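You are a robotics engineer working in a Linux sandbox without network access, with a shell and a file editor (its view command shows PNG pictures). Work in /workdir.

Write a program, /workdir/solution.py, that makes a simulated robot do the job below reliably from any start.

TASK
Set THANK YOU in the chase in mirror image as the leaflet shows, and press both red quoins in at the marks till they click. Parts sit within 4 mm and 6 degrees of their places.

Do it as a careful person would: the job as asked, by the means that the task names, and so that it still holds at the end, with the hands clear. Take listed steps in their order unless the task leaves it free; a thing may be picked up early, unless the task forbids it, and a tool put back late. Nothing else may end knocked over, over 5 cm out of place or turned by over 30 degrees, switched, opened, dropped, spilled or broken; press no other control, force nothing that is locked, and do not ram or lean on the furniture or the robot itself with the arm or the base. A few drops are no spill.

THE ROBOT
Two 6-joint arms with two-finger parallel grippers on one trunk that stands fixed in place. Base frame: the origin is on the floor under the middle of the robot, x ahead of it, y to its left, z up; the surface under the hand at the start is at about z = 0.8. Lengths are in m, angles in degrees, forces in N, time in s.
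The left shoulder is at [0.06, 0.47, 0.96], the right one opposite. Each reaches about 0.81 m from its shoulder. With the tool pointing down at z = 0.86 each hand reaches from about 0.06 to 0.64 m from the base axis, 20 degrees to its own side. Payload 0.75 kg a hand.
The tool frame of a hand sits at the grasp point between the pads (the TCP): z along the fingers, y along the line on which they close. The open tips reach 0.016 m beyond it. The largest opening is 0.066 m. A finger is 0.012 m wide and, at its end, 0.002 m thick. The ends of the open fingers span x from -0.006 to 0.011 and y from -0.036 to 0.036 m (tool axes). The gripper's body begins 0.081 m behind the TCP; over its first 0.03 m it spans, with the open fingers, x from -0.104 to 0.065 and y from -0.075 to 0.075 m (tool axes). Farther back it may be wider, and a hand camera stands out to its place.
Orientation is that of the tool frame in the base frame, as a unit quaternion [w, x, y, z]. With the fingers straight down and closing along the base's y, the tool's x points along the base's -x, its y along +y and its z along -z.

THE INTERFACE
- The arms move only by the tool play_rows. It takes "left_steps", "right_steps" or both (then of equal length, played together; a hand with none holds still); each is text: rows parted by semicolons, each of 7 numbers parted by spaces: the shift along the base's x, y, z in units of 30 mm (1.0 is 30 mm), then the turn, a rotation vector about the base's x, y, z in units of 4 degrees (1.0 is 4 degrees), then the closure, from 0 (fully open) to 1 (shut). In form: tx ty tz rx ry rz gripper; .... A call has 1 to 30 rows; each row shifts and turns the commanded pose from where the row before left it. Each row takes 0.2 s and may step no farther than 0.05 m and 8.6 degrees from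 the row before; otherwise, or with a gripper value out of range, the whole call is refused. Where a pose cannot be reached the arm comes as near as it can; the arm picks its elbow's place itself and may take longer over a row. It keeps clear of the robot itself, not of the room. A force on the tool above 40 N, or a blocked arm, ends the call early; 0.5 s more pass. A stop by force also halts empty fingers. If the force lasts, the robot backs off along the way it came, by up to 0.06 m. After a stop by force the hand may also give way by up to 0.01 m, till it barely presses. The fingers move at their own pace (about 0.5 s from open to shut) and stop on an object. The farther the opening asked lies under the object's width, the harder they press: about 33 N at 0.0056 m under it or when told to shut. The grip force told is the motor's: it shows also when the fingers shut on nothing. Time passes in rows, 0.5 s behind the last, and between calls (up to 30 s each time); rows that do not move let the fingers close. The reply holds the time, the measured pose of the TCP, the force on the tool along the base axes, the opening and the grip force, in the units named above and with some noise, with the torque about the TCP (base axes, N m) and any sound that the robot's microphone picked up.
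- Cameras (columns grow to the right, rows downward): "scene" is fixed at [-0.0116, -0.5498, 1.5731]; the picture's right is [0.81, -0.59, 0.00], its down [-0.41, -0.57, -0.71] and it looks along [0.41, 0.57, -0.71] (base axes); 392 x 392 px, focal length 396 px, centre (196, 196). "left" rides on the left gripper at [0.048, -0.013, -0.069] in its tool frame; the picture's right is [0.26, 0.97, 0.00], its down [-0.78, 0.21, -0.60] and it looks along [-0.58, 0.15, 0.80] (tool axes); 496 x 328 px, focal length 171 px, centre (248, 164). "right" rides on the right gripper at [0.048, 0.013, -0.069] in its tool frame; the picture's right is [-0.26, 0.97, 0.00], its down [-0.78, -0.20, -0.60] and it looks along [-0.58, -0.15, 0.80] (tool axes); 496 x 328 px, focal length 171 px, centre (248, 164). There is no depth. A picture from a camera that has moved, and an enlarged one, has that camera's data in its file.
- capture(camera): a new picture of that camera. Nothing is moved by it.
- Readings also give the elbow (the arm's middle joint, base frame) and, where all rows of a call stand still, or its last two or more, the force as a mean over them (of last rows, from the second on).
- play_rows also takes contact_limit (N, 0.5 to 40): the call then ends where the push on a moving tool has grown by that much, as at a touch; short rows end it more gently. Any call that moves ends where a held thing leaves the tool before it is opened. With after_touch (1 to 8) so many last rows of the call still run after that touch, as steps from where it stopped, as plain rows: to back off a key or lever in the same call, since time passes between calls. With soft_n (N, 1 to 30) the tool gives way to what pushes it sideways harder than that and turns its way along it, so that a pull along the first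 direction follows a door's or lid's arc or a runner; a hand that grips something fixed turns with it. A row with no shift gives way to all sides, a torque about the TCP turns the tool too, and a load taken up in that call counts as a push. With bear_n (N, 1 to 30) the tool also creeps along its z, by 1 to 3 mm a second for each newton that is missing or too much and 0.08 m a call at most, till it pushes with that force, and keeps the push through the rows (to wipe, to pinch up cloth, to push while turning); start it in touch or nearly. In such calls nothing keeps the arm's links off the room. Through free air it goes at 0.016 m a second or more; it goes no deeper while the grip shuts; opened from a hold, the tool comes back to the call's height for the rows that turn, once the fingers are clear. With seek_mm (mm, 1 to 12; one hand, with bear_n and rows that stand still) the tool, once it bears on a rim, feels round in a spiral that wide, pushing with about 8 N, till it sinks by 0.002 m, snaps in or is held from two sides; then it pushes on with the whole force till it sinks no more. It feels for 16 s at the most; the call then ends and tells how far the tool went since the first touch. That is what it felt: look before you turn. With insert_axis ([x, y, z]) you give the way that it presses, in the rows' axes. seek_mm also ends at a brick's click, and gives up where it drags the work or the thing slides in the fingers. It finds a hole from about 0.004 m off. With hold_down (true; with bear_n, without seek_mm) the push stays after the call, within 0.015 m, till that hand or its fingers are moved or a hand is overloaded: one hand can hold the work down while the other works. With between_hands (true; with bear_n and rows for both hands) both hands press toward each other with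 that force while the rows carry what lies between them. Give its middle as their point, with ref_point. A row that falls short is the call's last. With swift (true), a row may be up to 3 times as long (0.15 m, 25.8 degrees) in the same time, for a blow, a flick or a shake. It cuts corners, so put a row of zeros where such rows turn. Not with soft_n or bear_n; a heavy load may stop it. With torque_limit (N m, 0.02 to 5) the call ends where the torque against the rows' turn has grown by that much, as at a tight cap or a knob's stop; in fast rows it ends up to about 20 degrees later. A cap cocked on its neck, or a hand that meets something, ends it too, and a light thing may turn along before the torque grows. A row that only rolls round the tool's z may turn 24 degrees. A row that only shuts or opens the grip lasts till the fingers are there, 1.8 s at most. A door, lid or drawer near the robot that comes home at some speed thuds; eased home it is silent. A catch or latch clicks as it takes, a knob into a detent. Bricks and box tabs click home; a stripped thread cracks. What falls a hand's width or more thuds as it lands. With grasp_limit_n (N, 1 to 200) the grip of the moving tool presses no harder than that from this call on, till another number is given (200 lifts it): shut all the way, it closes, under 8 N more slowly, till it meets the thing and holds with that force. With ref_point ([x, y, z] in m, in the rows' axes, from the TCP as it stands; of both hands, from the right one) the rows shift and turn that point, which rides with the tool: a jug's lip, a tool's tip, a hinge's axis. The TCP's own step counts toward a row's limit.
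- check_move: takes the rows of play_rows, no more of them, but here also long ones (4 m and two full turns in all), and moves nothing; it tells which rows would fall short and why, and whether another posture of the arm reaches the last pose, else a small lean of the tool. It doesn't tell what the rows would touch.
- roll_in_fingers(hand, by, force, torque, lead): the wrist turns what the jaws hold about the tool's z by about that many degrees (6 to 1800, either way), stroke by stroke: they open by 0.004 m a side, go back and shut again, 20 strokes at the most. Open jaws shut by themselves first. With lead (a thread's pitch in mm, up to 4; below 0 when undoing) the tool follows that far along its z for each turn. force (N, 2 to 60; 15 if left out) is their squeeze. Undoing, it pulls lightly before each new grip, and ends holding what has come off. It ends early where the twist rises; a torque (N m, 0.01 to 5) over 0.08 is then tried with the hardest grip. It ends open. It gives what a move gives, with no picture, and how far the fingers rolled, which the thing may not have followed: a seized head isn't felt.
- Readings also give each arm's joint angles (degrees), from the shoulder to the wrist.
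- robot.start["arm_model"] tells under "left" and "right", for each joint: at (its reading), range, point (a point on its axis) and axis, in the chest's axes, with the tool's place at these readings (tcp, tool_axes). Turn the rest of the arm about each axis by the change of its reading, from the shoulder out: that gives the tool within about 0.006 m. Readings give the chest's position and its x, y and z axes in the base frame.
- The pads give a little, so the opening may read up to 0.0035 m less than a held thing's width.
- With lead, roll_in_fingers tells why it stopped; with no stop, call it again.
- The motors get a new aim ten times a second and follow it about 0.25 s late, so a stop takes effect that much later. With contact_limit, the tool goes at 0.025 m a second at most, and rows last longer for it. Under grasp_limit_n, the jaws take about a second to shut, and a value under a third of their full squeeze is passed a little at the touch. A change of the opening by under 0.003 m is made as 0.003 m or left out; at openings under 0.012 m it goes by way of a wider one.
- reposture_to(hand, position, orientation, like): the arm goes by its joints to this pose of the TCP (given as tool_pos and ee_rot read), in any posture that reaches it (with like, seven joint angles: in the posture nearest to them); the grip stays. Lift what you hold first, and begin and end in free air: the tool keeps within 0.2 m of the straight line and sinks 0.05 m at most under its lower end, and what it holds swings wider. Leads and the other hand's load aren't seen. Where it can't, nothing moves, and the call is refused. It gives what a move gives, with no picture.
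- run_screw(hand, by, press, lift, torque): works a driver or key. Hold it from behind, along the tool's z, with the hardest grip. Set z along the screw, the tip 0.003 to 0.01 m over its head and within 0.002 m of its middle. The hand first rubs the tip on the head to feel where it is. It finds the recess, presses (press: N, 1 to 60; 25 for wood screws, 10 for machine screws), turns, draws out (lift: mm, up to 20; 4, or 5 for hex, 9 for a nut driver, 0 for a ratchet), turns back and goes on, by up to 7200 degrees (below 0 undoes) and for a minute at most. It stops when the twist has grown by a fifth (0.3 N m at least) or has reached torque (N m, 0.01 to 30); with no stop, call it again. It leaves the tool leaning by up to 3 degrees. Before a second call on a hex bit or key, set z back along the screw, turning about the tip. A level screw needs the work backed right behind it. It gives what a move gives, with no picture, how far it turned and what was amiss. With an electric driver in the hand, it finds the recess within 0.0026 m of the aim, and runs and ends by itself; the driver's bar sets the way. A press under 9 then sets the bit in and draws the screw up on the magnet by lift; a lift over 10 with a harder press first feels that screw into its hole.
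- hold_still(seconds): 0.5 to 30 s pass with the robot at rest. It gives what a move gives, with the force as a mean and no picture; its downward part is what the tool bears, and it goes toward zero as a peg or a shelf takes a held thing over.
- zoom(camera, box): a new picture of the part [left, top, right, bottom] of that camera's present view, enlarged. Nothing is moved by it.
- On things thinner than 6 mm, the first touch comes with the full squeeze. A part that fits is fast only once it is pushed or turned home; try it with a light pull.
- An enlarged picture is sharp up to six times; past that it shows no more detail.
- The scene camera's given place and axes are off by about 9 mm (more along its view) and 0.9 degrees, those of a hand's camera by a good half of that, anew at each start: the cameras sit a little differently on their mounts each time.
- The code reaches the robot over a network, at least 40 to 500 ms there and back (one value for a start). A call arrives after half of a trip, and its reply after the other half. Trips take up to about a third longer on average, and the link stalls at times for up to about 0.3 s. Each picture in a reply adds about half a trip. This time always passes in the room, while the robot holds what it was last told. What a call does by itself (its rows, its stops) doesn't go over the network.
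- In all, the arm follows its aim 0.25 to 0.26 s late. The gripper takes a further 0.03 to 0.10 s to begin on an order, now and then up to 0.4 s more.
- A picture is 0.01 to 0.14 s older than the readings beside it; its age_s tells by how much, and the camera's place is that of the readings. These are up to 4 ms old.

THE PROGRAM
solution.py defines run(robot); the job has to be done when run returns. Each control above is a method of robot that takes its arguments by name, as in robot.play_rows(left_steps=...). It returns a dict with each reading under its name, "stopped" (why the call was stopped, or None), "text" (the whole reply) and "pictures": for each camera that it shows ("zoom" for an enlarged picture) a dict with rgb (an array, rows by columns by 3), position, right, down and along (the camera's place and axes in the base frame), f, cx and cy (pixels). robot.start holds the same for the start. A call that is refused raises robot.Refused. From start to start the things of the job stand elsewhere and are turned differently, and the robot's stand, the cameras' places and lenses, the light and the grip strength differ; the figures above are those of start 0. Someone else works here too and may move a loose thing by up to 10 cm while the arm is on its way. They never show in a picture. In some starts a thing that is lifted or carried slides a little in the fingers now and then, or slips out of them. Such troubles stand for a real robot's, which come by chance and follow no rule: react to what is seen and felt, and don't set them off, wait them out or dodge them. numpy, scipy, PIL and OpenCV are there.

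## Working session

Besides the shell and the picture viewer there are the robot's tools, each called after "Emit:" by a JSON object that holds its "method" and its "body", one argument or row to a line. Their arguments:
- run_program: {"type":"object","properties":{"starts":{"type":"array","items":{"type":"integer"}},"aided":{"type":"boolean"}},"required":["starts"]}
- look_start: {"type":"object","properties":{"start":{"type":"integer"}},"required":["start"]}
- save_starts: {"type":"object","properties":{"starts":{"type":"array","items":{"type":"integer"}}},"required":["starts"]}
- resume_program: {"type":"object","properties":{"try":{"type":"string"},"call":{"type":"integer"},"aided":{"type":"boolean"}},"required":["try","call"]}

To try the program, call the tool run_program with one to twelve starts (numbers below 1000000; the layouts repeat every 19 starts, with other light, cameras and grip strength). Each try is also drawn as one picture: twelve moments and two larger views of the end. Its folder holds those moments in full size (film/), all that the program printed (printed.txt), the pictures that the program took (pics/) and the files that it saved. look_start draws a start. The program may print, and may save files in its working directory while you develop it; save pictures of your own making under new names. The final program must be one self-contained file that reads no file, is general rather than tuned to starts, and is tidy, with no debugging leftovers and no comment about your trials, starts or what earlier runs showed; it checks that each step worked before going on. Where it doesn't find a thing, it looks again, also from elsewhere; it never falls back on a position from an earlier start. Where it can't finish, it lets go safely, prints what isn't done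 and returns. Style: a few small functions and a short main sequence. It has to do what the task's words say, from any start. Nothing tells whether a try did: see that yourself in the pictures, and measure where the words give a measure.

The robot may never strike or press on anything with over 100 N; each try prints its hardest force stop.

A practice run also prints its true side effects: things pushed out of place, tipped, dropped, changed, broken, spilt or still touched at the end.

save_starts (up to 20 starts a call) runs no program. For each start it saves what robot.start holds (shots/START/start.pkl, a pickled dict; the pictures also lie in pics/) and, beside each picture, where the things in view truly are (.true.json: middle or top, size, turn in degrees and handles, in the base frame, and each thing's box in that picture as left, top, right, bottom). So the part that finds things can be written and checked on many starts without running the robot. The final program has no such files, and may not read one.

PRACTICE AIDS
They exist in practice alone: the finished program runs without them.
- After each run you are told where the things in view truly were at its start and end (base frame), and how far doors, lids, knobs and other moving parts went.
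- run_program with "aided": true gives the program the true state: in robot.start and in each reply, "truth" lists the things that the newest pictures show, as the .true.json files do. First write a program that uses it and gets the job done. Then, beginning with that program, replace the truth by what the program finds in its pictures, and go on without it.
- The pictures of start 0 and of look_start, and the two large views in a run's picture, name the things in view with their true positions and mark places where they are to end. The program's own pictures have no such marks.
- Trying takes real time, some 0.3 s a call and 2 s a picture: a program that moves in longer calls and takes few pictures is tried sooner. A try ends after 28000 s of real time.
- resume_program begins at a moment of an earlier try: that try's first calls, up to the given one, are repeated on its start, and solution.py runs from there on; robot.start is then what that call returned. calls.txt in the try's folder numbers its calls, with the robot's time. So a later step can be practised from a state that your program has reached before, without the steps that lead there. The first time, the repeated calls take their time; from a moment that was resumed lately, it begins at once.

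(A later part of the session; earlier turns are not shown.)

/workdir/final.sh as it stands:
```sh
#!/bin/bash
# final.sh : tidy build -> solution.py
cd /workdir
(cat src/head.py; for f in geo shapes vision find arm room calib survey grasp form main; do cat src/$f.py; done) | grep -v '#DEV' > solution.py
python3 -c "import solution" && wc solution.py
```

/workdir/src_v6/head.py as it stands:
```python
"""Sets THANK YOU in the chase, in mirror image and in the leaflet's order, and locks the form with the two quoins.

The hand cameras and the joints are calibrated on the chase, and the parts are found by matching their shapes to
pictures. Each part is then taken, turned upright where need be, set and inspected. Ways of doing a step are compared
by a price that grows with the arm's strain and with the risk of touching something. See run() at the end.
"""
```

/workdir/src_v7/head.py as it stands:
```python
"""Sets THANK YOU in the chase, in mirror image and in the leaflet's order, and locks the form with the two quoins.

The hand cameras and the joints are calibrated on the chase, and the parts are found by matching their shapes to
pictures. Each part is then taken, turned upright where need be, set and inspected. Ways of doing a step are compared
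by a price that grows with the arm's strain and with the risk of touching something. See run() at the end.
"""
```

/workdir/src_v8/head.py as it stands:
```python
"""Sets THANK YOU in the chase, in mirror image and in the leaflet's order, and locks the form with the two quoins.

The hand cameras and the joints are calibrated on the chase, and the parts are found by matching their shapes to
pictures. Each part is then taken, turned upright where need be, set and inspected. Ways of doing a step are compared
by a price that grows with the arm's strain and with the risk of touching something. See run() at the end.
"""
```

```bash
cd /workdir && ./final.sh && awk 'length>140' solution.py; cp solution.py tmp/final_v2.py; cat src/form.py
```

```text
  2093  14818 109805 solution.py
from grasp import *  #DEVIMPORT


# ---------------------------------------------------------------- the form

LINES = [["border"], ["spacer"], [*"KNAHT"], ["spacer"], ["heart", *"UOY", "heart"], ["spacer"], ["border"], ["blue"]]
ORDER = ["side", "side", *itertools.chain(*LINES), "quoin", "quoin"]  # the lines are set from the far wall on
INNER = np.array([80, 77.5]) * MM  # half the chase's inside
RELEASES = {"side": (0, -1), "spacer": (5, 8), "border": (8, 5), "blue": (15, 1.5)}  # lean and gap (mm) of a stick that is let go
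# A part goes in short of its slot by one of the gaps (along the slot's y), leaning back by one of the rolls. The end toward
# one of the ways (angles from x) comes down first, by tilt, to the entry height. It is pressed on by play till it touches,
# and the part is levelled. With slide (the roll that suits it best), the part then pushes all before it home.
Slot = collections.namedtuple("Slot", "kind pose ways tilt entry play gaps rolls slide", defaults=([0, 10, -10, 20, -20], None))


def flips(kind):
    """The turns that leave a part looking the same."""
    turns = [np.eye(4)] + [turn("z", np.pi)] * (kind not in GLYPHS or kind in "HNO")
    turns += [turn("x", np.pi) @ flip for flip in turns] * (kind in ("side", "spacer", "blue"))
    return shift(*SHAPES[kind].middle) @ np.array(turns) @ shift(*-SHAPES[kind].middle)


def staging(room, v, depth, before, behind):
    """How far short of v a line may be set down, so as to leave that much room before it and behind it."""
    rear = min([apply(inv(room.chase.pose) @ part.pose, part.shape.hull)[:, 1].min() for part in room.placed[2:]] + [INNER[1]])
    least, most = v + depth / 2 - rear + before * MM, v - depth / 2 + INNER[1] - behind * MM
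    return np.arange(least, min(most, least + 0.04), 4 * MM) if least < most else [(least + most) / 2]


def block_slot(room, kinds, v, done):
    """The next slot in a row of blocks, which is filled from the end that is farthest from the left shoulder."""
    first = room.placed[-done] if done else None
    way = np.sign(first.home[0, 3] if first else room.chase.pose[:3, 0] @ (room.chase.pose[:3, 3] - room.arms[0].shoulder))
    widths = np.array([SHAPES[kind].size[0] for kind in kinds])
    places = np.cumsum(widths) - widths / 2 - widths.sum() / 2 + way * MM
    slots = [Slot(kind, shift(u, v, FLOOR * MM), [(1 - way) * np.pi / 2], 0, 10 * MM, 0, []) for kind, u in zip(kinds, places)][::-int(way)]
    slots[-1] = slots[-1]._replace(tilt=15 * DEG, entry=16 * MM)
    if first:
        return slots[done]._replace(gaps=[first.gap])

    def price(slot):
        return min(set_prices(room, room.arms[0], slot, all_grips(slot.kind))[0].min(), LIMIT) + 20 * slot.gaps[0]

    rows = [[slot._replace(gaps=[gap]) for slot in slots] for gap in staging(room, v, 34 * MM, 13, 24)]
    return min(rows, key=lambda row: sum(map(price, row)))[0]


def loose_sides(room):
    """The ways in which a stick's first end may point: toward a side stick that isn't yet against its wall, else either."""
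    plays = [(inv(part.pose) @ room.chase.pose @ part.home)[1, 3] for part in room.placed[:2]]
    return (0, np.pi) if max(plays) < MM else [np.pi * (1 - np.argmax(plays))]


def next_slot(room):
    """The slot that is to be filled next, in the leaflet's order."""
    done, v = len(room.placed) - 2, INNER[1]
    if done < 0:
        side = 2 * done + 3
        pose = shift(side * 73.5 * MM, 0, FLOOR * MM) @ turn("z", -side * np.pi / 2)
        return Slot("side", pose, (0, np.pi), 6 * DEG, 3 * MM, MM / 2, [7 * MM], [0, 10, 18], 0)
    for line, kinds in enumerate(LINES):
        depth = SHAPES[kinds[0]].size[1]
        if done < len(kinds):
            v -= depth / 2
            if len(kinds) > 1:
                return block_slot(room, kinds, v, done)
            stick = Slot(kinds[0], shift(0, v, FLOOR * MM), (0, np.pi), 6 * DEG, 11 * MM, MM, [])
            if line < 2:
                return stick._replace(gaps=staging(room, v, depth, *[(6, 94), (11, 72)][line]), ways=loose_sides(room))
            return stick._replace(gaps=staging(room, v, depth, 3, 8)[:2], rolls=[15], slide=15)
        done, v = done - len(kinds), v - depth
    return Slot("quoin", shift((2 * done - 1) * 34 * MM, -69 * MM, FLOOR * MM), [np.pi / 2], 0, 12 * MM, 2.25 * MM, [0], [0])


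def tuck(slot, way, gap, roll, flip, setbacks=0):
    """The part's poses in the chase's axes: five on its way in; with a slide, two for that and two to let it go."""
    shape, facing = SHAPES[slot.kind], turn("z", way)
    half, entry, middle = abs(facing[:3, 0]) @ shape.size / 2, slot.entry / MM, -slot.play / MM
    start, push = -6.5 - min(setbacks, 3), 3 + 0.75 * min(setbacks, 3)
    last = middle if slot.kind == "quoin" else middle / 2
    wide = gap + 6 * MM * bool(slot.slide)  # the frame is lower than the line ahead
    steps = [(start, wide, entry + 24, 1, roll), (start, wide, entry, 1, roll), (push, wide, entry, 1, roll),
             (push, gap, entry / 2, 0.2, roll), (last, gap, -3, 0, roll)]
    if slot.slide is not None:
        lean, spare = RELEASES[slot.kind] if slot.slide or not roll else (roll, 1.5)
        steps += [(middle, gap, 1.5, 0, roll), (middle, 0, 1.5, 0, roll),
                  (middle, spare * MM, 1, 0, lean), (middle, spare * MM, -2, 0, lean)]
    return np.array([slot.pose @ shift(y=-short) @ facing @ shift(half + slot.play + x * MM, 0, z * MM) @ turn("y", share * slot.tilt)
                     @ shift(-half) @ inv(facing) @ seated(shape, turn("x", lean * DEG) @ flip, 0) for x, short, z, share, lean in steps])


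# ---------------------------------------------------------------- choosing a way to the slot

def standoff(room, slot, poses, widths):
    """How far short of its slot a stick stays because the front finger meets the line ahead; poses are in the chase's axes."""
    points = apply(inv(slot.pose) @ poses, finger_points(widths - GIVE))
    low = points[..., 2] < (0 if slot.kind == "side" else room.placed[-1].shape.size[2] + MM)
    return ((points[..., 1] - SHAPES[slot.kind].size[1] / 2) * low).max(-1)


def set_prices(room, arm, slot, grips, slack=0):
    """The price of each grip with each way of setting the part, and these ways."""
    options = list(itertools.product(slot.ways, slot.gaps, slot.rolls, flips(slot.kind)))
    paths = room.chase.pose @ np.array([tuck(slot, *option) for option in options])
    above, entered, down, end = (lifted(paths[:, i], rise * MM) @ grips.poses[:, None] for i, rise in [(0, 0), (2, 0), (4, 3), (-1, 3)])
    stages = [end, down, entered, above] + ([] if slot.slide is None else [paths[:, 6] @ grips.poses[:, None]])
    extras = [0.08 * abs(roll - (slot.slide or 0)) + 20 * (gap - min(slot.gaps)) for _, gap, roll, _ in options]
    levers = -np.outer((grips.poses @ PAD)[:, 0, 3], [np.cos(way) * flip[0, 0] for way, _, _, flip in options])
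    prices = grips.prices[:, None] + effort(arm, *stages) + extras + 10 * levers.clip(0)  # a far first end would turn the part
    prices += 0.4 * len(arm.setbacks) * RNG.random(len(options))  # after setbacks, other ways get their chance
    if slot.kind == "quoin":  # held by its ends, or aslant, it would tip over when pressed
        prices += 7 * (grips.widths[:, None] > 0.02) + 5 * (1 + end[..., 2, 2])
    things = [thing for thing in room.things() if thing not in room.loose or thing.kind != slot.kind]
    fixed = [thing for thing in things if thing not in room.placed[2:]]

    def risks(g, o):
        price = 0.5 * risk(entered[g, o], hand_points(grips.widths[g]), things)
        if slot.slide is None:
            return price + risk(end[g, o], hand_points(grips.widths[g] + PLAY), things)
        short = standoff(room, slot, paths[o, 6] @ grips.poses[g], grips.widths[g])
        return price + risk(end[g, o], hand_points(grips.widths[g] + PLAY), fixed) + 0.3 * (short / MM - 3).clip(0)

    return vetted(prices, risks, slack), options


def direct_plan(room, arm, slot, grips):
    """The best way to set the part without a change of grip."""
    if not len(grips.poses):
        return Plan()
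    prices, options = set_prices(room, arm, slot, grips)
    g, o = least(prices)
    return Plan(prices[g, o], g, functools.partial(insert, room, arm, slot, options[o]))


def resting_plan(room, arm, part, slot, grips):
    """The best way to stand the part on a mat, where it can be taken anew."""
    best = Plan()
    for plan, place in itertools.islice(rest_plans(room, arm, part, grips, np.eye(4)), 6):
        if plan.price + 2 < best.price - 1.5:
            pose, part.pose = part.pose, place
            onward = min(direct_plan(room, hand, slot, picks(room, hand, part, slack=1)[0]).price for hand in room.arms)
            best, part.pose = min(best, plan._replace(price=plan.price + min(onward, 8) + 2), key=lambda plan: plan.price), pose
    return best


def turning_plan(room, arm, part, slot, grips):
    """A way to lay the part on its side, from where it can be stood up."""
    sides = [turn("y", np.pi / 2) @ turn("z", angle * DEG) for angle in ((0, 90, 180, 270) if part.kind in GLYPHS else (90, 270))]
    plans = [plan for side in sides for plan, _ in itertools.islice(rest_plans(room, arm, part, grips, side), 1)]
    plan = min(plans + [Plan()], key=lambda plan: plan.price)
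    onward = min(direct_plan(room, hand, slot, all_grips(part.kind)).price for hand in room.arms)
    return plan._replace(price=plan.price + 7 + onward + room.detours)


def passing_plan(room, arm, part, slot, grips):
    """The best way to pass the part to the other hand, so that this one can set it."""
    takes = all_grips(part.kind)
    takes = affordable(takes._replace(prices=set_prices(room, room.other(arm), slot, takes, 2)[0].min(1)))
    plan = pass_plan(room, arm, part, grips, takes) if len(takes.poses) else Plan()
    return plan._replace(price=plan.price + 2.5)


def best_plan(room, slot, choices):
    """Of (arm, part, grips) choices the one that leads best to the slot, with its plan."""
    plans, toll = [direct_plan(room, arm, slot, grips) for arm, _, grips in choices], max(room.detours - 1, 0)
    for i in np.argsort([grips.prices.min() for *_, grips in choices])[:3]:
        arm, part, grips = choices[i]
        for planner, extra in [(resting_plan, 4), (passing_plan, 4 if part.shape.stick else np.inf), (turning_plan, 9)]:
            if min(plan.price for plan in plans) > grips.prices.min() + extra + toll:
                plan = planner(room, arm, part, slot, grips)
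                plans[i] = min(plans[i], plan._replace(price=plan.price + toll), key=lambda plan: plan.price)
    i = np.argmin([plan.price for plan in plans] + [2 * LIMIT + toll])
    room.stuck = i == len(plans)
    if room.stuck:
        for part in [part for part in room.things() if part.kind == slot.kind and part in room.loose]:
            room.lose(part)
        raise Trouble(f"there is no way to bring a {slot.kind} part to its place")
    note("plan", slot.kind, choices[i][0].name, plans[i].step.func.__name__, [plan.price for plan in plans])  #DEV
    return i, plans[i]


# ---------------------------------------------------------------- setting a part

def side_view(arm, holder):
    """This hand's view of what the other one holds."""
    view = arm.look()
    for box in SHAPES["hand"].boxes:
        view.mask(apply(inv(view.camera) @ holder.pose, corners(*box)))
    return view


def watch_chase(room, arm):
    """Takes a look that fixes the chase, and what the hand holds, as seen from here. Where the other hand
    stands by, its look from the side is lined up with this one by the chase, and may stand in for it."""
    views, others = [arm.look(WIDE)], room.things(room.chase, room.clutter)
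    held = [Thing(arm.held.part.kind, arm.pose @ inv(arm.held.grip))] if arm.held else []
    if held and room.other(arm) in room.busy:
        views.append(side_view(room.other(arm), arm))
    sigma = np.r_[3 * MM, 3 * MM, 2 * MM, 0.6 * DEG, 0.6 * DEG, 1.2 * DEG]
    far, toll = np.array([5, 5, 1, 1, 1, 5]), 15 + 5 * min(len(arm.setbacks), 3)  # it can only slide; doubt weighs less after setbacks
    fits = [track([view], Thing("chase", flat(room.chase.pose)), others + held, sigma, (), far, toll) for view in views]
    fits = [(view, pose) for view, (pose, seen, jumped) in zip(views, fits) if seen > 0.33 and not jumped]
    if not fits:
        room.astray = True
        raise Trouble("the chase is not where it was")
    room.move_chase(fits[0][1])
    for view, pose in fits:
        view.camera = room.chase.pose @ inv(pose) @ view.camera
    if held:
        feel(arm, views, others + [room.chase])
    return views[0]


def misfit(room, part, goal):
    """How far each corner of the part is from where it would be at the goal, in the chase's axes."""
    return apply(inv(room.chase.pose) @ part.pose, part.shape.hull) - apply(goal, part.shape.hull)


def carry(room, arm, *poses):
    """Takes the held part slowly through poses in the chase's axes; it may touch on the way. Where the
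    fingertips reach below the part, it goes so much higher, lest they drag the chase along."""
    poses = room.chase.pose @ np.array(poses)
    tools = poses @ arm.held.grip
    overhangs = lowest(arm.held.part.shape, poses) - apply(tools, finger_points(arm.width))[..., 2].min(1)
    note("overhang", overhangs.max() / MM) if overhangs.max() > 0 else 0  #DEV
    go(arm, *frame(p=np.outer(overhangs.clip(0), (0, 0, 1))) @ tools, pace=0.007, touch=True)


def back_out(room, arm, why, *poses):
    """Takes the held part out of the chase again; every second time, the part before it is then looked at."""
    carry(room, arm, *poses)
    if len(arm.setbacks) % 2 and room.placed and room.placed[-1].kind != "quoin":
        room.unchecked = room.other(arm)
    raise Trouble(f"the {arm.held.part.kind} part {why}")


def slide(room, arm, slot, path):
    """Pushes the held stick home with all that lies before it, and sets it down with room for the fingers."""
    ahead, part = slot.pose[:3, 1], arm.held.part
    short = standoff(room, slot, path[6] @ arm.held.grip, arm.held.width)
    for overshoot in (4.5, 8, 12):
        carry(room, arm, *path[5:6][:overshoot < 5], frame(p=(overshoot * MM - short) * ahead) @ path[6])
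        watch_chase(room, arm)
        shorts = -misfit(room, part, path[6]) @ ahead
        note("slid", shorts.min() / MM, shorts.max() / MM, short / MM)  #DEV
        if shorts.mean() < max(short + 2.5 * MM, 4 * MM):
            break
    else:
        back_out(room, arm, "can't be pushed home", path[5], path[2], path[0])
    carry(room, arm, *path[7:])
    for other in room.placed[2:]:
        other.pose = room.chase.pose @ other.home


def lock(room, arm, seat):
    """Sets the held quoin on its seat and presses it till it snaps; where it doesn't, tries beside the seat."""
    part, lead = arm.held.part, np.zeros(3)
    for attempt, (u, v) in enumerate([(0, 0), (0, 0), (0, -1), (1, 0), (-1, 0), (0, 1)]):
        goal = shift(u * MM, v * MM) @ seat
        for tolerance in np.array([0, 1.3, 1.6, 2, 2.5, 3])[attempt == 0:] * MM:
            off = misfit(room, part, goal)
            note("lock", off.mean(0) / MM, np.ptp(off, axis=0) / MM)  #DEV
            if arm.snapped or norm(off.mean(0)[:2]) < tolerance:
                break
            lead = np.clip(lead - 0.4 * off.mean(0) * (1, 1, 0), -2 * MM, 2 * MM)
            carry(room, arm, frame(p=lead + (0, 0, 6 * MM)) @ goal, frame(p=lead - (0, 0, MM)) @ goal)
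            watch_chase(room, arm)
        forces = (12, 22, 29, 35, 45)[:4 + (attempt > 1)]
        if misfit(room, part, goal)[:, 2].max() > 6 * MM or not arm.bear(part.middle, forces) or arm.snapped:
            break
        watch_chase(room, arm)
    if not arm.snapped:
        carry(room, arm, lifted(seat, 0.015), lifted(seat, 0.04))
        put_aside(room, arm)
        raise Trouble("the quoin does not snap")


def count_in(room, arm, part, slot, gap):
    """Counts the part as set, by the gap short of its slot; the arm is to inspect it."""
    part.home, part.gap, part.pose = slot.pose, gap, room.chase.pose @ slot.pose @ shift(y=-gap)
    room.loose.remove(part)
    room.placed.append(part)
    room.unchecked = slot.kind != "quoin" and arm


def final_gaps(slot):
    """The gaps by which a part may be left short of its slot."""
    return slot.gaps if slot.slide is None else [max(RELEASES[slot.kind][1], 0) * MM, 0]


def stands_at(room, part, goal):
    return any((abs(misfit(room, part, goal @ flip)) < np.array([5, 5, 3]) * MM).all() for flip in flips(part.kind))


def insert(room, arm, slot, option):
    """Sets the held part in its slot, with a look before and after."""
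    part, planned, path = arm.held.part, arm.held.grip, tuck(slot, *option, len(arm.setbacks))
    room.travel(arm, room.chase.pose @ path[0] @ planned)
    if part.kind not in GLYPHS:
        room.face(room.other(arm), apply(room.chase.pose @ path[1], part.shape.hull * 1.3), distance=0.26, beside=arm.pose)
    view = watch_chase(room, arm)
    reading = part.shape.stick and misreading(room, [view], part, part.pose)
    if reading:
        arm.held = arm.held._replace(grip=inv(reading[1]) @ arm.pose, first=inv(reading[1]) @ arm.pose)
    if (abs(untwist(inv(planned @ PAD) @ arm.held.grip @ PAD)) > np.repeat([6 * MM, 7 * DEG], 3)).any():
        return  # the part sits otherwise in the fingers than the plan assumed
    arm.snapped = False
    carry(room, arm, path[0] @ frame(p=0.006 * arm.held.grip[:3, 2]), *path[1:5])
    watch_chase(room, arm)
    rises = misfit(room, part, path[4])[:, 2] - 3 * MM
    note("inserted", part.kind, option[:3], "rise", rises.min() / MM, rises.max() / MM, (untwist(inv(room.chase.pose @ path[4]) @ part.pose) / np.repeat([MM, DEG], 3)).round(1))  #DEV
    if rises.max() > (6.5 if slot.kind in ("side", "quoin") else 8) * MM:
        back_out(room, arm, "did not go in", lifted(inv(room.chase.pose) @ part.pose, 0.02), path[0])
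    if slot.slide is not None:
        slide(room, arm, slot, path)
    if slot.kind == "quoin":
        lock(room, arm, lifted(path[4], 3 * MM))
    let_go(arm, PLAY, np.array([0, 0, 0.04]))
    count_in(room, arm, part, slot, option[1] if slot.slide is None else final_gaps(slot)[0])


def overview(room, arm, points, count, views=()):
    """Adds looks at points in the chase from new sides; their cameras are kept in the chase's axes."""
    views = list(views)
    for _ in range(count):
        room.face(arm, points, in_room(room, views), 0.13)
        views.append(chase_view(room, arm))
    return views


def chase_view(room, arm):
    view = watch_chase(room, arm)
    view.camera = inv(room.chase.pose) @ view.camera
    return view


def in_room(room, views):
    """Copies of views that are kept in the chase's axes, with their cameras in the base frame."""
    views = [copy.copy(view) for view in views]
    for view in views:
        view.camera = room.chase.pose @ view.camera
    return views


def examine(room, views, part):
    """Where and how well the views show a part in the chase, whether it is out of place, and its misreading."""
    shape, half, views = part.shape, part.shape.size[0] / 2, in_room(room, views)
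    lifts = [shift(way * half) @ turn("y", way * np.arctan(rise * MM / half / 2)) @ shift(-way * half)
             for way in (-1, 1) for rise in (10, 18)]
    sigma = np.r_[1.5 * MM, 2 * MM, 0.5 * MM, 1.2 * DEG, 0.4 * MM * shape.lever[4], 1.2 * MM * shape.lever[5]]
    pose, seen, _ = track(views, part, room.things(part, room.clutter), sigma, lifts + topplings(shape, (20, 45, 90)))
    errors = abs(apply(inv(part.pose) @ pose, shape.hull) - shape.hull).max(0)
    note("placed", part.kind, (untwist(inv(part.pose) @ pose) / np.repeat([MM, DEG], 3)).round(1), seen, "JUMPED" * int(_))  #DEV
    return pose, seen, seen < 0.3 or (errors > np.array([8, 12, 4.5]) * MM).any(), misreading(room, views, part, pose)


def inspect(room, arm):
    """Checks that the part set last is the right one and stands as it was meant to; else it counts as loose again."""
    part = room.placed[-1]
    in_view = part.kind in GLYPHS and arm in room.busy and not room.other(arm).held
    views = [chase_view(room, arm)] if in_view else overview(room, arm, apply(part.pose, part.shape.hull), 2)
    pose, seen, amiss, reading = examine(room, views, part)
    for hand in (arm, room.other(arm)):
        if (amiss or reading) and not hand.held:
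            views = overview(room, hand, apply(part.pose, part.shape.hull), 2, views)
            pose, seen, amiss, reading = examine(room, views, part)
    part.pose, room.unchecked = pose, None
    if amiss or reading:
        room.loose.append(room.placed.pop())
        if reading:
            correct(part, *reading)
        elif seen < 0.35:
            room.lose(part)
        raise Trouble(f"the {part.kind} part does not stand as it should")


def draw_near(room):
    """Hooks a shut hand into the chase and pulls it a little toward the robot."""
    room.drawn, depths, points = True, RNG.uniform(-0.07, 0.075, 8000), hand_points(0)
    way = min((room.chase.pose @ turn("z", np.arange(4) * np.pi / 2))[:, :3, 0], key=lambda way: way[0])
    hooks = prods(room.chase.pose[:3, 3] + np.outer(depths, way) + (0, 0, (FLOOR + 3) * MM))
    prices = np.array([effort(arm, hooks, lifted(hooks, 0.04)) for arm in room.arms])
    prices += 20 * (0.075 - depths) + 6 * abs(hooks[:, :3, 2] @ way)
    prices = vetted(prices, lambda a, i: 9 * risk(hooks[i], points, room.things()))
    if prices.min() < LIMIT:
        a, i = least(prices)
        arm, pulls = room.arms[a], frame(p=np.outer(range(200), way * MM)) @ hooks[i]
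        touch = np.argmax(clearance(pulls, points, room.things()) < 0)
        arm.opening = 0
        room.travel(arm, lifted(hooks[i], 0.04))
        watch_chase(room, arm)
        room.astray = True
        go(arm, hooks[i], pulls[touch + 38], pulls[touch + 32], lifted(pulls[touch + 32], 0.04), pace=0.007, touch=True)
        note("drawn", arm.name, depths[i], touch)  #DEV


def out_of_reach(room, slot):
    arms = room.arms if SHAPES[slot.kind].stick else room.arms[:1]
    return min(direct_plan(room, arm, slot, all_grips(slot.kind)).price for arm in arms) > 6.5


def advance(room, slot):
    """Does the next step that brings a part to the slot. What lies loose in the chase comes first: it is put aside or
    set anew, unless it stands as if it had been set. A part for which there was no way is moved elsewhere."""
    strays = [part for part in room.things() if part in room.loose and abs(apply(inv(room.chase.pose), part.middle[None])).max() < 0.095]
    for arm in room.arms:
        if arm.held and (strays or room.stuck or arm.held.part.kind != slot.kind):
            room.stuck = False
            return put_aside(room, arm)
        if arm.held:
            return best_plan(room, slot, [(arm, arm.held.part, present_grip(arm))])[1].step()
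    for part, gap in itertools.product(strays, final_gaps(slot)):
        if part.kind == slot.kind != "quoin" and stands_at(room, part, slot.pose @ shift(y=-gap)):
            note("ADOPTED", part.kind, gap)  #DEV
            return count_in(room, room.arms[RNG.integers(2)], part, slot, gap)
    if not room.drawn and out_of_reach(room, slot):
        return draw_near(room)
    parts = strays or [part for part in room.loose if part.kind == slot.kind]
    choices = [choice for part in parts for arm in room.arms for choice in [(arm, part, *picks(room, arm, part))] if choice[3]]
    price = min([grips.prices.min() for _, _, grips, _ in choices] + [LIMIT]) - 2 - room.detours
    plan = min([Plan()] + [plan for part in parts if price > 2 for plan in nudge_plans(room, part)], key=lambda plan: plan.price)
    if plan.price < price:
        return plan.step()
    for arm, part, grips, takes in sorted(choices, key=lambda choice: choice[2].prices.min()):
        if part.kind != slot.kind or room.stuck:
            return take(room, arm, part, *takes[grips.prices.argmin()])
    i, plan = best_plan(room, slot, [choice[:3] for choice in choices])
    take(room, *choices[i][:2], *choices[i][3][plan.grip])


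def recover(room, trouble):
    """Notes where the hands had trouble and what they have dropped, and lifts them out of the work."""
    print(f"Trying again: {trouble}.")
    note("TROUBLE", trouble if isinstance(trouble, Trouble) else traceback.format_exc())  #DEV
    for arm in room.busy:
        arm.setbacks.append(arm.pose)
        if arm.held:
            arm.grip(0)
        if arm.held and not holding(arm):
            print(f"The {arm.held.part.kind} part has slipped from the fingers.")
            arm.held.part.pose = arm.pose @ inv(arm.held.grip)
            room.lose(arm.held.part)
            arm.held, room.astray = None, True
            arm.grip(arm.width + 2 * PLAY)
        if arm.pose[2, 3] < 0.86:
            arm.move(lifted(arm.pose, 0.02), arm.raised(arm.pose, 0.89), pace=0.015, touch=True)


def set_next(room):
    """Brings the next part to its slot, by way of a mat or of the other hand where it has to be turned."""
    count, slot = len(room.placed), next_slot(room)
    note("=====", slot.kind, count)  #DEV
    room.detours, room.stuck = 0, False
    for arm in room.arms:
        arm.setbacks = []
    for _ in range(32):
        try:
            if room.astray:
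                follow_chase(room, max(room.arms, key=lambda arm: (bool(arm.held), arm in room.busy)))
            while room.lost:
                search(room, room.lost[0])
            if room.unchecked:
                inspect(room, room.unchecked)
            if len(room.placed) != count:
                return
            advance(room, slot)
        except TROUBLES as trouble:
            recover(room, trouble)
    raise Failure(f"no {slot.kind} part got to its place")


def set_form(room):
    """Sets one part after the other; one that has been upset meanwhile is set anew."""
    for _ in range(2 * len(ORDER)):
        snapshot(room)  #DEV
        if len(room.placed) == len(ORDER):
            return
        set_next(room)
    raise Failure("the parts don't stay in their places")


def proofread(room):
    """Looks over the locked form and checks that each part is in its place."""
    for part in room.placed:
        part.pose = room.chase.pose @ part.home
    views = overview(room, room.arms[0], apply(room.chase.pose, room.chase.shape.hull), 3)
    doubted = [part for part in room.placed if examine(room, views, part)[2]]
    amiss = [part.kind for part in doubted if examine(room, overview(room, room.arms[0], apply(part.pose, part.shape.hull), 2), part)[2]]
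    if amiss:
        raise Failure(f"these parts don't seem to be in their places: {', '.join(amiss)}")
```

Emit:
{"method": "run_program", "body": {
  "starts": [361,362,363,365,367,369]
}}

```text
start 361: the program ran to its end; ended at 1260 s after 507 calls; force stops 0; side effects: none; picture: runs/051_start361/film.png
truly, at the start (base frame, m): printing chase middle [0.43, 0.12, 0.809], turned -90.0 degrees; letter t block middle [0.522, 0.422, 0.82], turned 91.0 degrees; letter a block middle [0.313, 0.475, 0.816], turned 52.0 degrees; letter n block middle [0.373, 0.239, 0.816], turned 85.0 degrees; letter k block middle [0.316, 0.579, 0.816], turned 28.0 degrees; heart block middle [0.541, 0.363, 0.817], turned 140.0 degrees; letter y block middle [0.342, 0.295, 0.82], turned -149.0 degrees; letter o block middle [0.458, 0.265, 0.82], turned -172.0 degrees; letter u block middle [0.382, 0.421, 0.82], turned 28.0 degrees; heart block middle [0.312, 0.383, 0.815], turned 171.0 degrees; long side stick middle [0.358, -0.02, 0.809], turned -164.0 degrees; long side stick middle [0.435, -0.253, 0.817], turned 5.0 degrees; diamond border middle [0.298, -0.233, 0.806], turned -94.0 degrees; diamond border middle [0.471, -0.327, 0.82], turned -172.0 degrees; pale spacer stick middle [0.422, -0.094, 0.817], turned 5.0 degrees; pale spacer stick middle [0.515, -0.07, 0.817], turned -85.0 degrees
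truly, at the end (base frame, m): printing chase middle [0.433, 0.124, 0.809], turned -91.0 degrees; letter t block middle [0.47, 0.07, 0.82], turned -91.0 degrees; letter h block middle [0.471, 0.096, 0.82], turned -91.0 degrees; letter a block middle [0.471, 0.123, 0.82], turned -91.0 degrees; letter n block middle [0.471, 0.15, 0.82], turned -91.0 degrees; letter k block middle [0.472, 0.177, 0.82], turned -91.0 degrees; heart block middle [0.428, 0.178, 0.82], turned -91.0 degrees; letter y block middle [0.427, 0.098, 0.82], turned -91.0 degrees; letter o block middle [0.427, 0.125, 0.82], turned -91.0 degrees; letter u block middle [0.427, 0.152, 0.82], turned -91.0 degrees; heart block middle [0.426, 0.071, 0.82], turned -91.0 degrees; long side stick middle [0.434, 0.197, 0.817], turned -1.0 degrees; long side stick middle [0.432, 0.05, 0.817], turned -1.0 degrees; diamond border middle [0.504, 0.123, 0.82], turned 89.0 degrees; diamond border middle [0.394, 0.125, 0.82], turned -91.0 degrees; pale spacer stick middle [0.493, 0.123, 0.817], turned 89.0 degrees
Trying again: the spacer part did not go in.
The form is set and both quoins have clicked.

start 362: the program ran to its end; ended at 1317 s after 498 calls; force stops 0; side effects: none; picture: runs/051_start362/film.png
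truly, at the start (base frame, m): printing chase middle [0.507, 0.004, 0.809], turned -87.0 degrees; letter t block middle [0.587, 0.295, 0.82], turned -91.0 degrees; letter h block middle [0.511, 0.458, 0.82], turned -155.0 degrees; letter a block middle [0.421, 0.171, 0.818], turned 104.0 degrees; letter n block middle [0.537, 0.203, 0.82], turned 160.0 degrees; letter k block middle [0.431, 0.312, 0.82], turned -104.0 degrees; heart block middle [0.487, 0.199, 0.82], turned -84.0 degrees; letter y block middle [0.646, 0.182, 0.816], turned -163.0 degrees; letter o block middle [0.555, 0.141, 0.817], turned 19.0 degrees; letter u block middle [0.539, 0.368, 0.82], turned 26.0 degrees; heart block middle [0.422, 0.243, 0.818], turned 64.0 degrees; long side stick middle [0.53, -0.13, 0.817], turned 0.0 degrees; long side stick middle [0.53, -0.33, 0.817], turned 0.0 degrees; diamond border middle [0.53, -0.21, 0.82], turned 0.0 degrees; diamond border middle [0.463, -0.426, 0.82], turned 27.0 degrees; pale spacer stick middle [0.472, -0.182, 0.817], turned 179.0 degrees
truly, at the end (base frame, m): printing chase middle [0.51, 0.006, 0.809], turned -86.0 degrees; letter t block middle [0.551, -0.044, 0.82], turned -86.0 degrees; letter h block middle [0.55, -0.018, 0.82], turned -86.0 degrees; letter a block middle [0.548, 0.009, 0.82], turned -86.0 degrees; letter n block middle [0.546, 0.036, 0.82], turned 94.0 degrees; letter k block middle [0.544, 0.063, 0.82], turned -86.0 degrees; heart block middle [0.508, -0.047, 0.82], turned -86.0 degrees; letter y block middle [0.506, -0.02, 0.82], turned -86.0 degrees; letter o block middle [0.504, 0.007, 0.82], turned -86.0 degrees; letter u block middle [0.502, 0.034, 0.82], turned -86.0 degrees; heart block middle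 [0.5, 0.06, 0.82], turned -86.0 degrees; long side stick middle [0.505, 0.079, 0.817], turned 4.0 degrees; long side stick middle [0.515, -0.067, 0.817], turned -176.0 degrees; diamond border middle [0.471, 0.004, 0.82], turned 94.0 degrees; diamond border middle [0.581, 0.012, 0.82], turned -86.0 degrees; pale spacer stick middle [0.57, 0.011, 0.817], turned -86.0 degrees
The form is set and both quoins have clicked.

start 363: the program ran to its end; ended at 1168 s after 498 calls; force stops 0; side effects: none; picture: runs/051_start363/film.png
truly, at the start (base frame, m): printing chase middle [0.411, 0.066, 0.809], turned -90.0 degrees; letter t block middle [0.386, 0.275, 0.82], turned 92.0 degrees; letter h block middle [0.361, 0.519, 0.82], turned 21.0 degrees; letter a block middle [0.546, 0.522, 0.815], turned 15.0 degrees; letter n block middle [0.375, 0.214, 0.82], turned 6.0 degrees; letter k block middle [0.438, 0.448, 0.82], turned 6.0 degrees; heart block middle [0.42, 0.527, 0.818], turned 4.0 degrees; letter y block middle [0.315, 0.196, 0.816], turned -18.0 degrees; letter o block middle [0.544, 0.402, 0.817], turned 130.0 degrees; letter u block middle [0.503, 0.467, 0.82], turned 71.0 degrees; heart block middle [0.437, 0.222, 0.82], turned -145.0 degrees; long side stick middle [0.43, -0.112, 0.817], turned -3.0 degrees; long side stick middle [0.42, -0.312, 0.817], turned -3.0 degrees; diamond border middle [0.426, -0.192, 0.82], turned -3.0 degrees; diamond border middle [0.415, -0.392, 0.82], turned -3.0 degrees; pale spacer stick middle [0.328, -0.148, 0.817], turned 86.0 degrees
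truly, at the end (base frame, m): printing chase middle [0.416, 0.07, 0.809], turned -91.0 degrees; letter t block middle [0.454, 0.017, 0.82], turned -91.0 degrees; letter h block middle [0.454, 0.042, 0.82], turned -91.0 degrees; letter a block middle [0.454, 0.069, 0.82], turned -91.0 degrees; letter n block middle [0.455, 0.097, 0.82], turned -91.0 degrees; letter k block middle [0.455, 0.124, 0.82], turned -91.0 degrees; heart block middle [0.411, 0.124, 0.82], turned -90.0 degrees; letter y block middle [0.41, 0.045, 0.82], turned -91.0 degrees; letter o block middle [0.41, 0.072, 0.82], turned 89.0 degrees; letter u block middle [0.411, 0.098, 0.82], turned -91.0 degrees; heart block middle [0.41, 0.017, 0.82], turned -91.0 degrees; long side stick middle [0.417, 0.144, 0.817], turned -1.0 degrees; long side stick middle [0.416, -0.003, 0.817], turned -1.0 degrees; diamond border middle [0.488, 0.071, 0.82], turned 89.0 degrees; diamond border middle [0.377, 0.071, 0.82], turned -91.0 degrees; pale spacer stick middle [0.476, 0.071, 0.817], turned 89.0 degrees
The form is set and both quoins have clicked.

start 365: the program ran to its end; ended at 1512 s after 604 calls; force stops 0; side effects: none; picture: runs/051_start365/film.png
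truly, at the start (base frame, m): printing chase middle [0.543, 0.021, 0.809], turned -179.0 degrees; letter t block middle [0.597, 0.395, 0.82], turned -151.0 degrees; letter h block middle [0.631, 0.299, 0.82], turned 60.0 degrees; letter a block middle [0.526, 0.268, 0.82], turned -163.0 degrees; letter n block middle [0.54, 0.416, 0.82], turned 157.0 degrees; letter k block middle [0.677, 0.21, 0.82], turned 97.0 degrees; heart block middle [0.481, 0.359, 0.82], turned -131.0 degrees; letter y block middle [0.696, 0.155, 0.816], turned 80.0 degrees; letter o block middle [0.471, 0.212, 0.818], turned -72.0 degrees; letter u block middle [0.453, 0.275, 0.813], turned 8.0 degrees; heart block middle [0.566, 0.478, 0.817], turned 9.0 degrees; long side stick middle [0.58, -0.13, 0.817], turned 0.0 degrees; long side stick middle [0.608, -0.329, 0.817], turned 179.0 degrees; diamond border middle [0.459, -0.219, 0.806], turned 86.0 degrees; diamond border middle [0.58, -0.41, 0.82], turned 0.0 degrees; pale spacer stick middle [0.58, -0.17, 0.817], turned 0.0 degrees
truly, at the end (base frame, m): printing chase middle [0.546, 0.017, 0.809], turned -179.0 degrees; letter t block middle [0.493, -0.022, 0.82], turned -179.0 degrees; letter h block middle [0.519, -0.021, 0.82], turned 1.0 degrees; letter a block middle [0.546, -0.02, 0.82], turned -179.0 degrees; letter n block middle [0.573, -0.02, 0.82], turned -179.0 degrees; letter k block middle [0.6, -0.019, 0.82], turned -179.0 degrees; heart block middle [0.6, 0.025, 0.82], turned -179.0 degrees; letter y block middle [0.52, 0.023, 0.82], turned -179.0 degrees; letter o block middle [0.547, 0.024, 0.82], turned -179.0 degrees; letter u block middle [0.574, 0.024, 0.82], turned -179.0 degrees; heart block middle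 [0.493, 0.022, 0.82], turned -179.0 degrees; long side stick middle [0.619, 0.019, 0.817], turned 91.0 degrees; long side stick middle [0.472, 0.016, 0.817], turned -89.0 degrees; diamond border middle [0.546, 0.057, 0.82], turned -179.0 degrees; diamond border middle [0.547, -0.054, 0.82], turned 1.0 degrees; pale spacer stick middle [0.547, -0.042, 0.817], turned 1.0 degrees
The form is set and both quoins have clicked.

start 367: the program ran to its end; ended at 1416 s after 559 calls; force stops 0; side effects: none; picture: runs/051_start367/film.png
truly, at the start (base frame, m): printing chase middle [0.475, 0.171, 0.809], turned 89.0 degrees; letter t block middle [0.471, 0.446, 0.82], turned -86.0 degrees; letter a block middle [0.596, 0.46, 0.817], turned -162.0 degrees; letter n block middle [0.42, 0.376, 0.82], turned -97.0 degrees; letter k block middle [0.439, 0.517, 0.82], turned -133.0 degrees; heart block middle [0.467, 0.634, 0.816], turned -136.0 degrees; letter y block middle [0.532, 0.456, 0.82], turned 135.0 degrees; letter o block middle [0.472, 0.324, 0.82], turned 178.0 degrees; letter u block middle [0.595, 0.515, 0.817], turned -136.0 degrees; heart block middle [0.412, 0.419, 0.82], turned -90.0 degrees; long side stick middle [0.47, 0.014, 0.817], turned -3.0 degrees; long side stick middle [0.461, -0.186, 0.817], turned -3.0 degrees; diamond border middle [0.466, -0.066, 0.82], turned -3.0 degrees; diamond border middle [0.565, -0.096, 0.82], turned -88.0 degrees; pale spacer stick middle [0.447, -0.025, 0.817], turned -173.0 degrees; pale spacer stick middle [0.463, -0.146, 0.817], turned -3.0 degrees
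truly, at the end (base frame, m): printing chase middle [0.472, 0.171, 0.809], turned 90.0 degrees; letter t block middle [0.435, 0.225, 0.82], turned 90.0 degrees; letter h block middle [0.435, 0.199, 0.82], turned 90.0 degrees; letter a block middle [0.435, 0.172, 0.82], turned 90.0 degrees; letter n block middle [0.434, 0.144, 0.82], turned -90.0 degrees; letter k block middle [0.434, 0.118, 0.82], turned 90.0 degrees; heart block middle [0.479, 0.224, 0.82], turned 90.0 degrees; letter y block middle [0.479, 0.197, 0.82], turned 90.0 degrees; letter o block middle [0.479, 0.17, 0.82], turned 90.0 degrees; letter u block middle [0.478, 0.143, 0.82], turned 90.0 degrees; heart block middle [0.478, 0.117, 0.82], turned 90.0 degrees; long side stick middle [0.472, 0.098, 0.817], turned 0.0 degrees; long side stick middle [0.473, 0.245, 0.817], turned 0.0 degrees; diamond border middle [0.401, 0.171, 0.82], turned -90.0 degrees; diamond border middle [0.512, 0.172, 0.82], turned -90.0 degrees; pale spacer stick middle [0.413, 0.171, 0.817], turned 90.0 degrees
The form is set and both quoins have clicked.

start 369: the program ran to its end; ended at 1456 s after 580 calls; force stops 0; side effects: none; picture: runs/051_start369/film.png
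truly, at the start (base frame, m): printing chase middle [0.458, 0.015, 0.809], turned 174.0 degrees; letter t block middle [0.574, 0.292, 0.82], turned -40.0 degrees; letter h block middle [0.41, 0.198, 0.82], turned -3.0 degrees; letter a block middle [0.461, 0.274, 0.82], turned -19.0 degrees; letter k block middle [0.488, 0.348, 0.82], turned -94.0 degrees; heart block middle [0.509, 0.226, 0.82], turned -6.0 degrees; letter y block middle [0.4, 0.325, 0.82], turned 129.0 degrees; letter o block middle [0.505, 0.157, 0.819], turned -147.0 degrees; letter u block middle [0.609, 0.453, 0.814], turned 78.0 degrees; heart block middle [0.614, 0.239, 0.813], turned 14.0 degrees; long side stick middle [0.48, -0.13, 0.817], turned 0.0 degrees; long side stick middle [0.48, -0.33, 0.817], turned 0.0 degrees; diamond border middle [0.369, -0.309, 0.812], turned -91.0 degrees; diamond border middle [0.447, -0.446, 0.816], turned 164.0 degrees; pale spacer stick middle [0.42, -0.163, 0.817], turned -2.0 degrees; pale spacer stick middle [0.48, -0.29, 0.817], turned 0.0 degrees
truly, at the end (base frame, m): printing chase middle [0.462, 0.008, 0.809], turned 173.0 degrees; letter t block middle [0.405, -0.024, 0.82], turned 173.0 degrees; letter h block middle [0.43, -0.027, 0.82], turned -7.0 degrees; letter a block middle [0.457, -0.03, 0.82], turned 173.0 degrees; letter n block middle [0.485, -0.033, 0.82], turned 173.0 degrees; letter k block middle [0.511, -0.037, 0.82], turned 173.0 degrees; heart block middle [0.517, 0.007, 0.82], turned 173.0 degrees; letter y block middle [0.438, 0.017, 0.82], turned 173.0 degrees; letter o block middle [0.465, 0.013, 0.82], turned 173.0 degrees; letter u block middle [0.491, 0.01, 0.82], turned 173.0 degrees; heart block middle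 [0.412, 0.02, 0.82], turned 173.0 degrees; long side stick middle [0.535, -0.001, 0.817], turned 83.0 degrees; long side stick middle [0.389, 0.016, 0.817], turned -97.0 degrees; diamond border middle [0.468, 0.047, 0.82], turned 173.0 degrees; diamond border middle [0.455, -0.063, 0.82], turned -7.0 degrees; pale spacer stick middle [0.461, -0.008, 0.817], turned 173.0 degrees
The form is set and both quoins have clicked.
```

View /workdir/runs/051_start365/film.png

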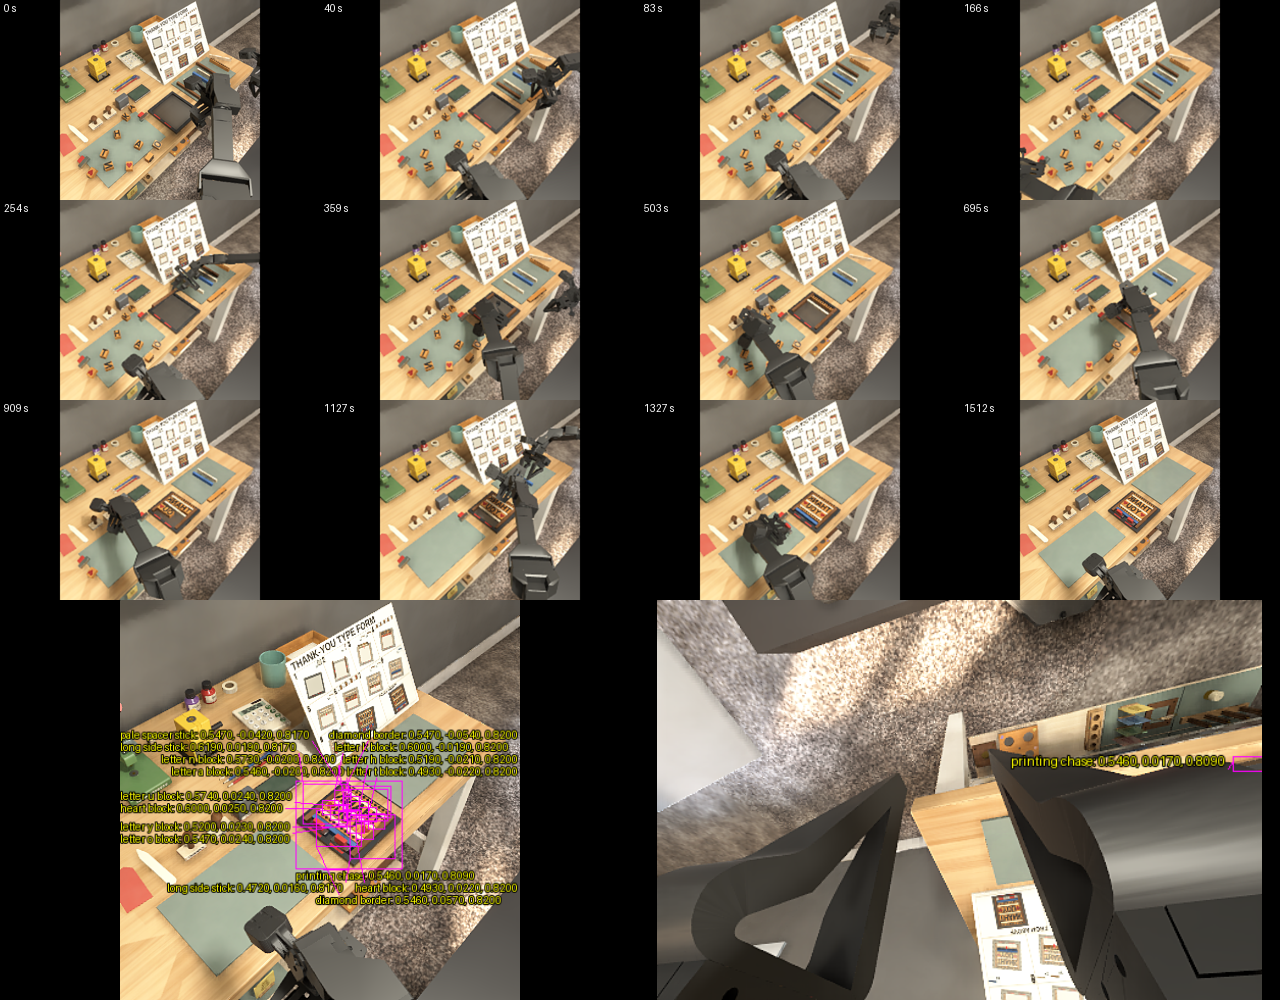

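```bash
cd /workdir; cat dev/scene_end.py; df -h /workdir | tail -1
```

```text
# scene_end.py run:start,x,y ... : the chase in the last scene frame, enlarged -> tmp/b.png
import sys,glob,cv2,json,numpy as np
T=[]
for a in sys.argv[1:]:
    r,s,x,y=map(float,a.split(',')[:4]);d='/workdir/runs/%03d_start%d'%(r,s);im=cv2.imread(sorted(glob.glob(d+'/film/*.png'))[-1]);J=json.load(open(d+'/pics/000_scene.json'))
    q=np.array([J['right'],J['down'],J['along']])@(np.array([x,y,.82])-J['position']);k=400/392
    u,v=J['f']*k*q[:2]/q[2]+(im.shape[1]/2,im.shape[0]/2);w=int(J['f']*k*.34/q[2])
    c=cv2.resize(cv2.getRectSubPix(im,(w,int(w*.8)),(float(u),float(v))),(380,304),interpolation=cv2.INTER_LANCZOS4);cv2.putText(c,'%d'%s,(4,20),0,.7,(0,255,255),2);T.append(c)
while len(T)%4: T.append(T[0]*0)
cv2.imwrite('/workdir/tmp/b.png',np.vstack([np.hstack(T[i:i+4]) for i in range(0,len(T),4)]))
/dev/vda        252G   13G   69G  16% /
```

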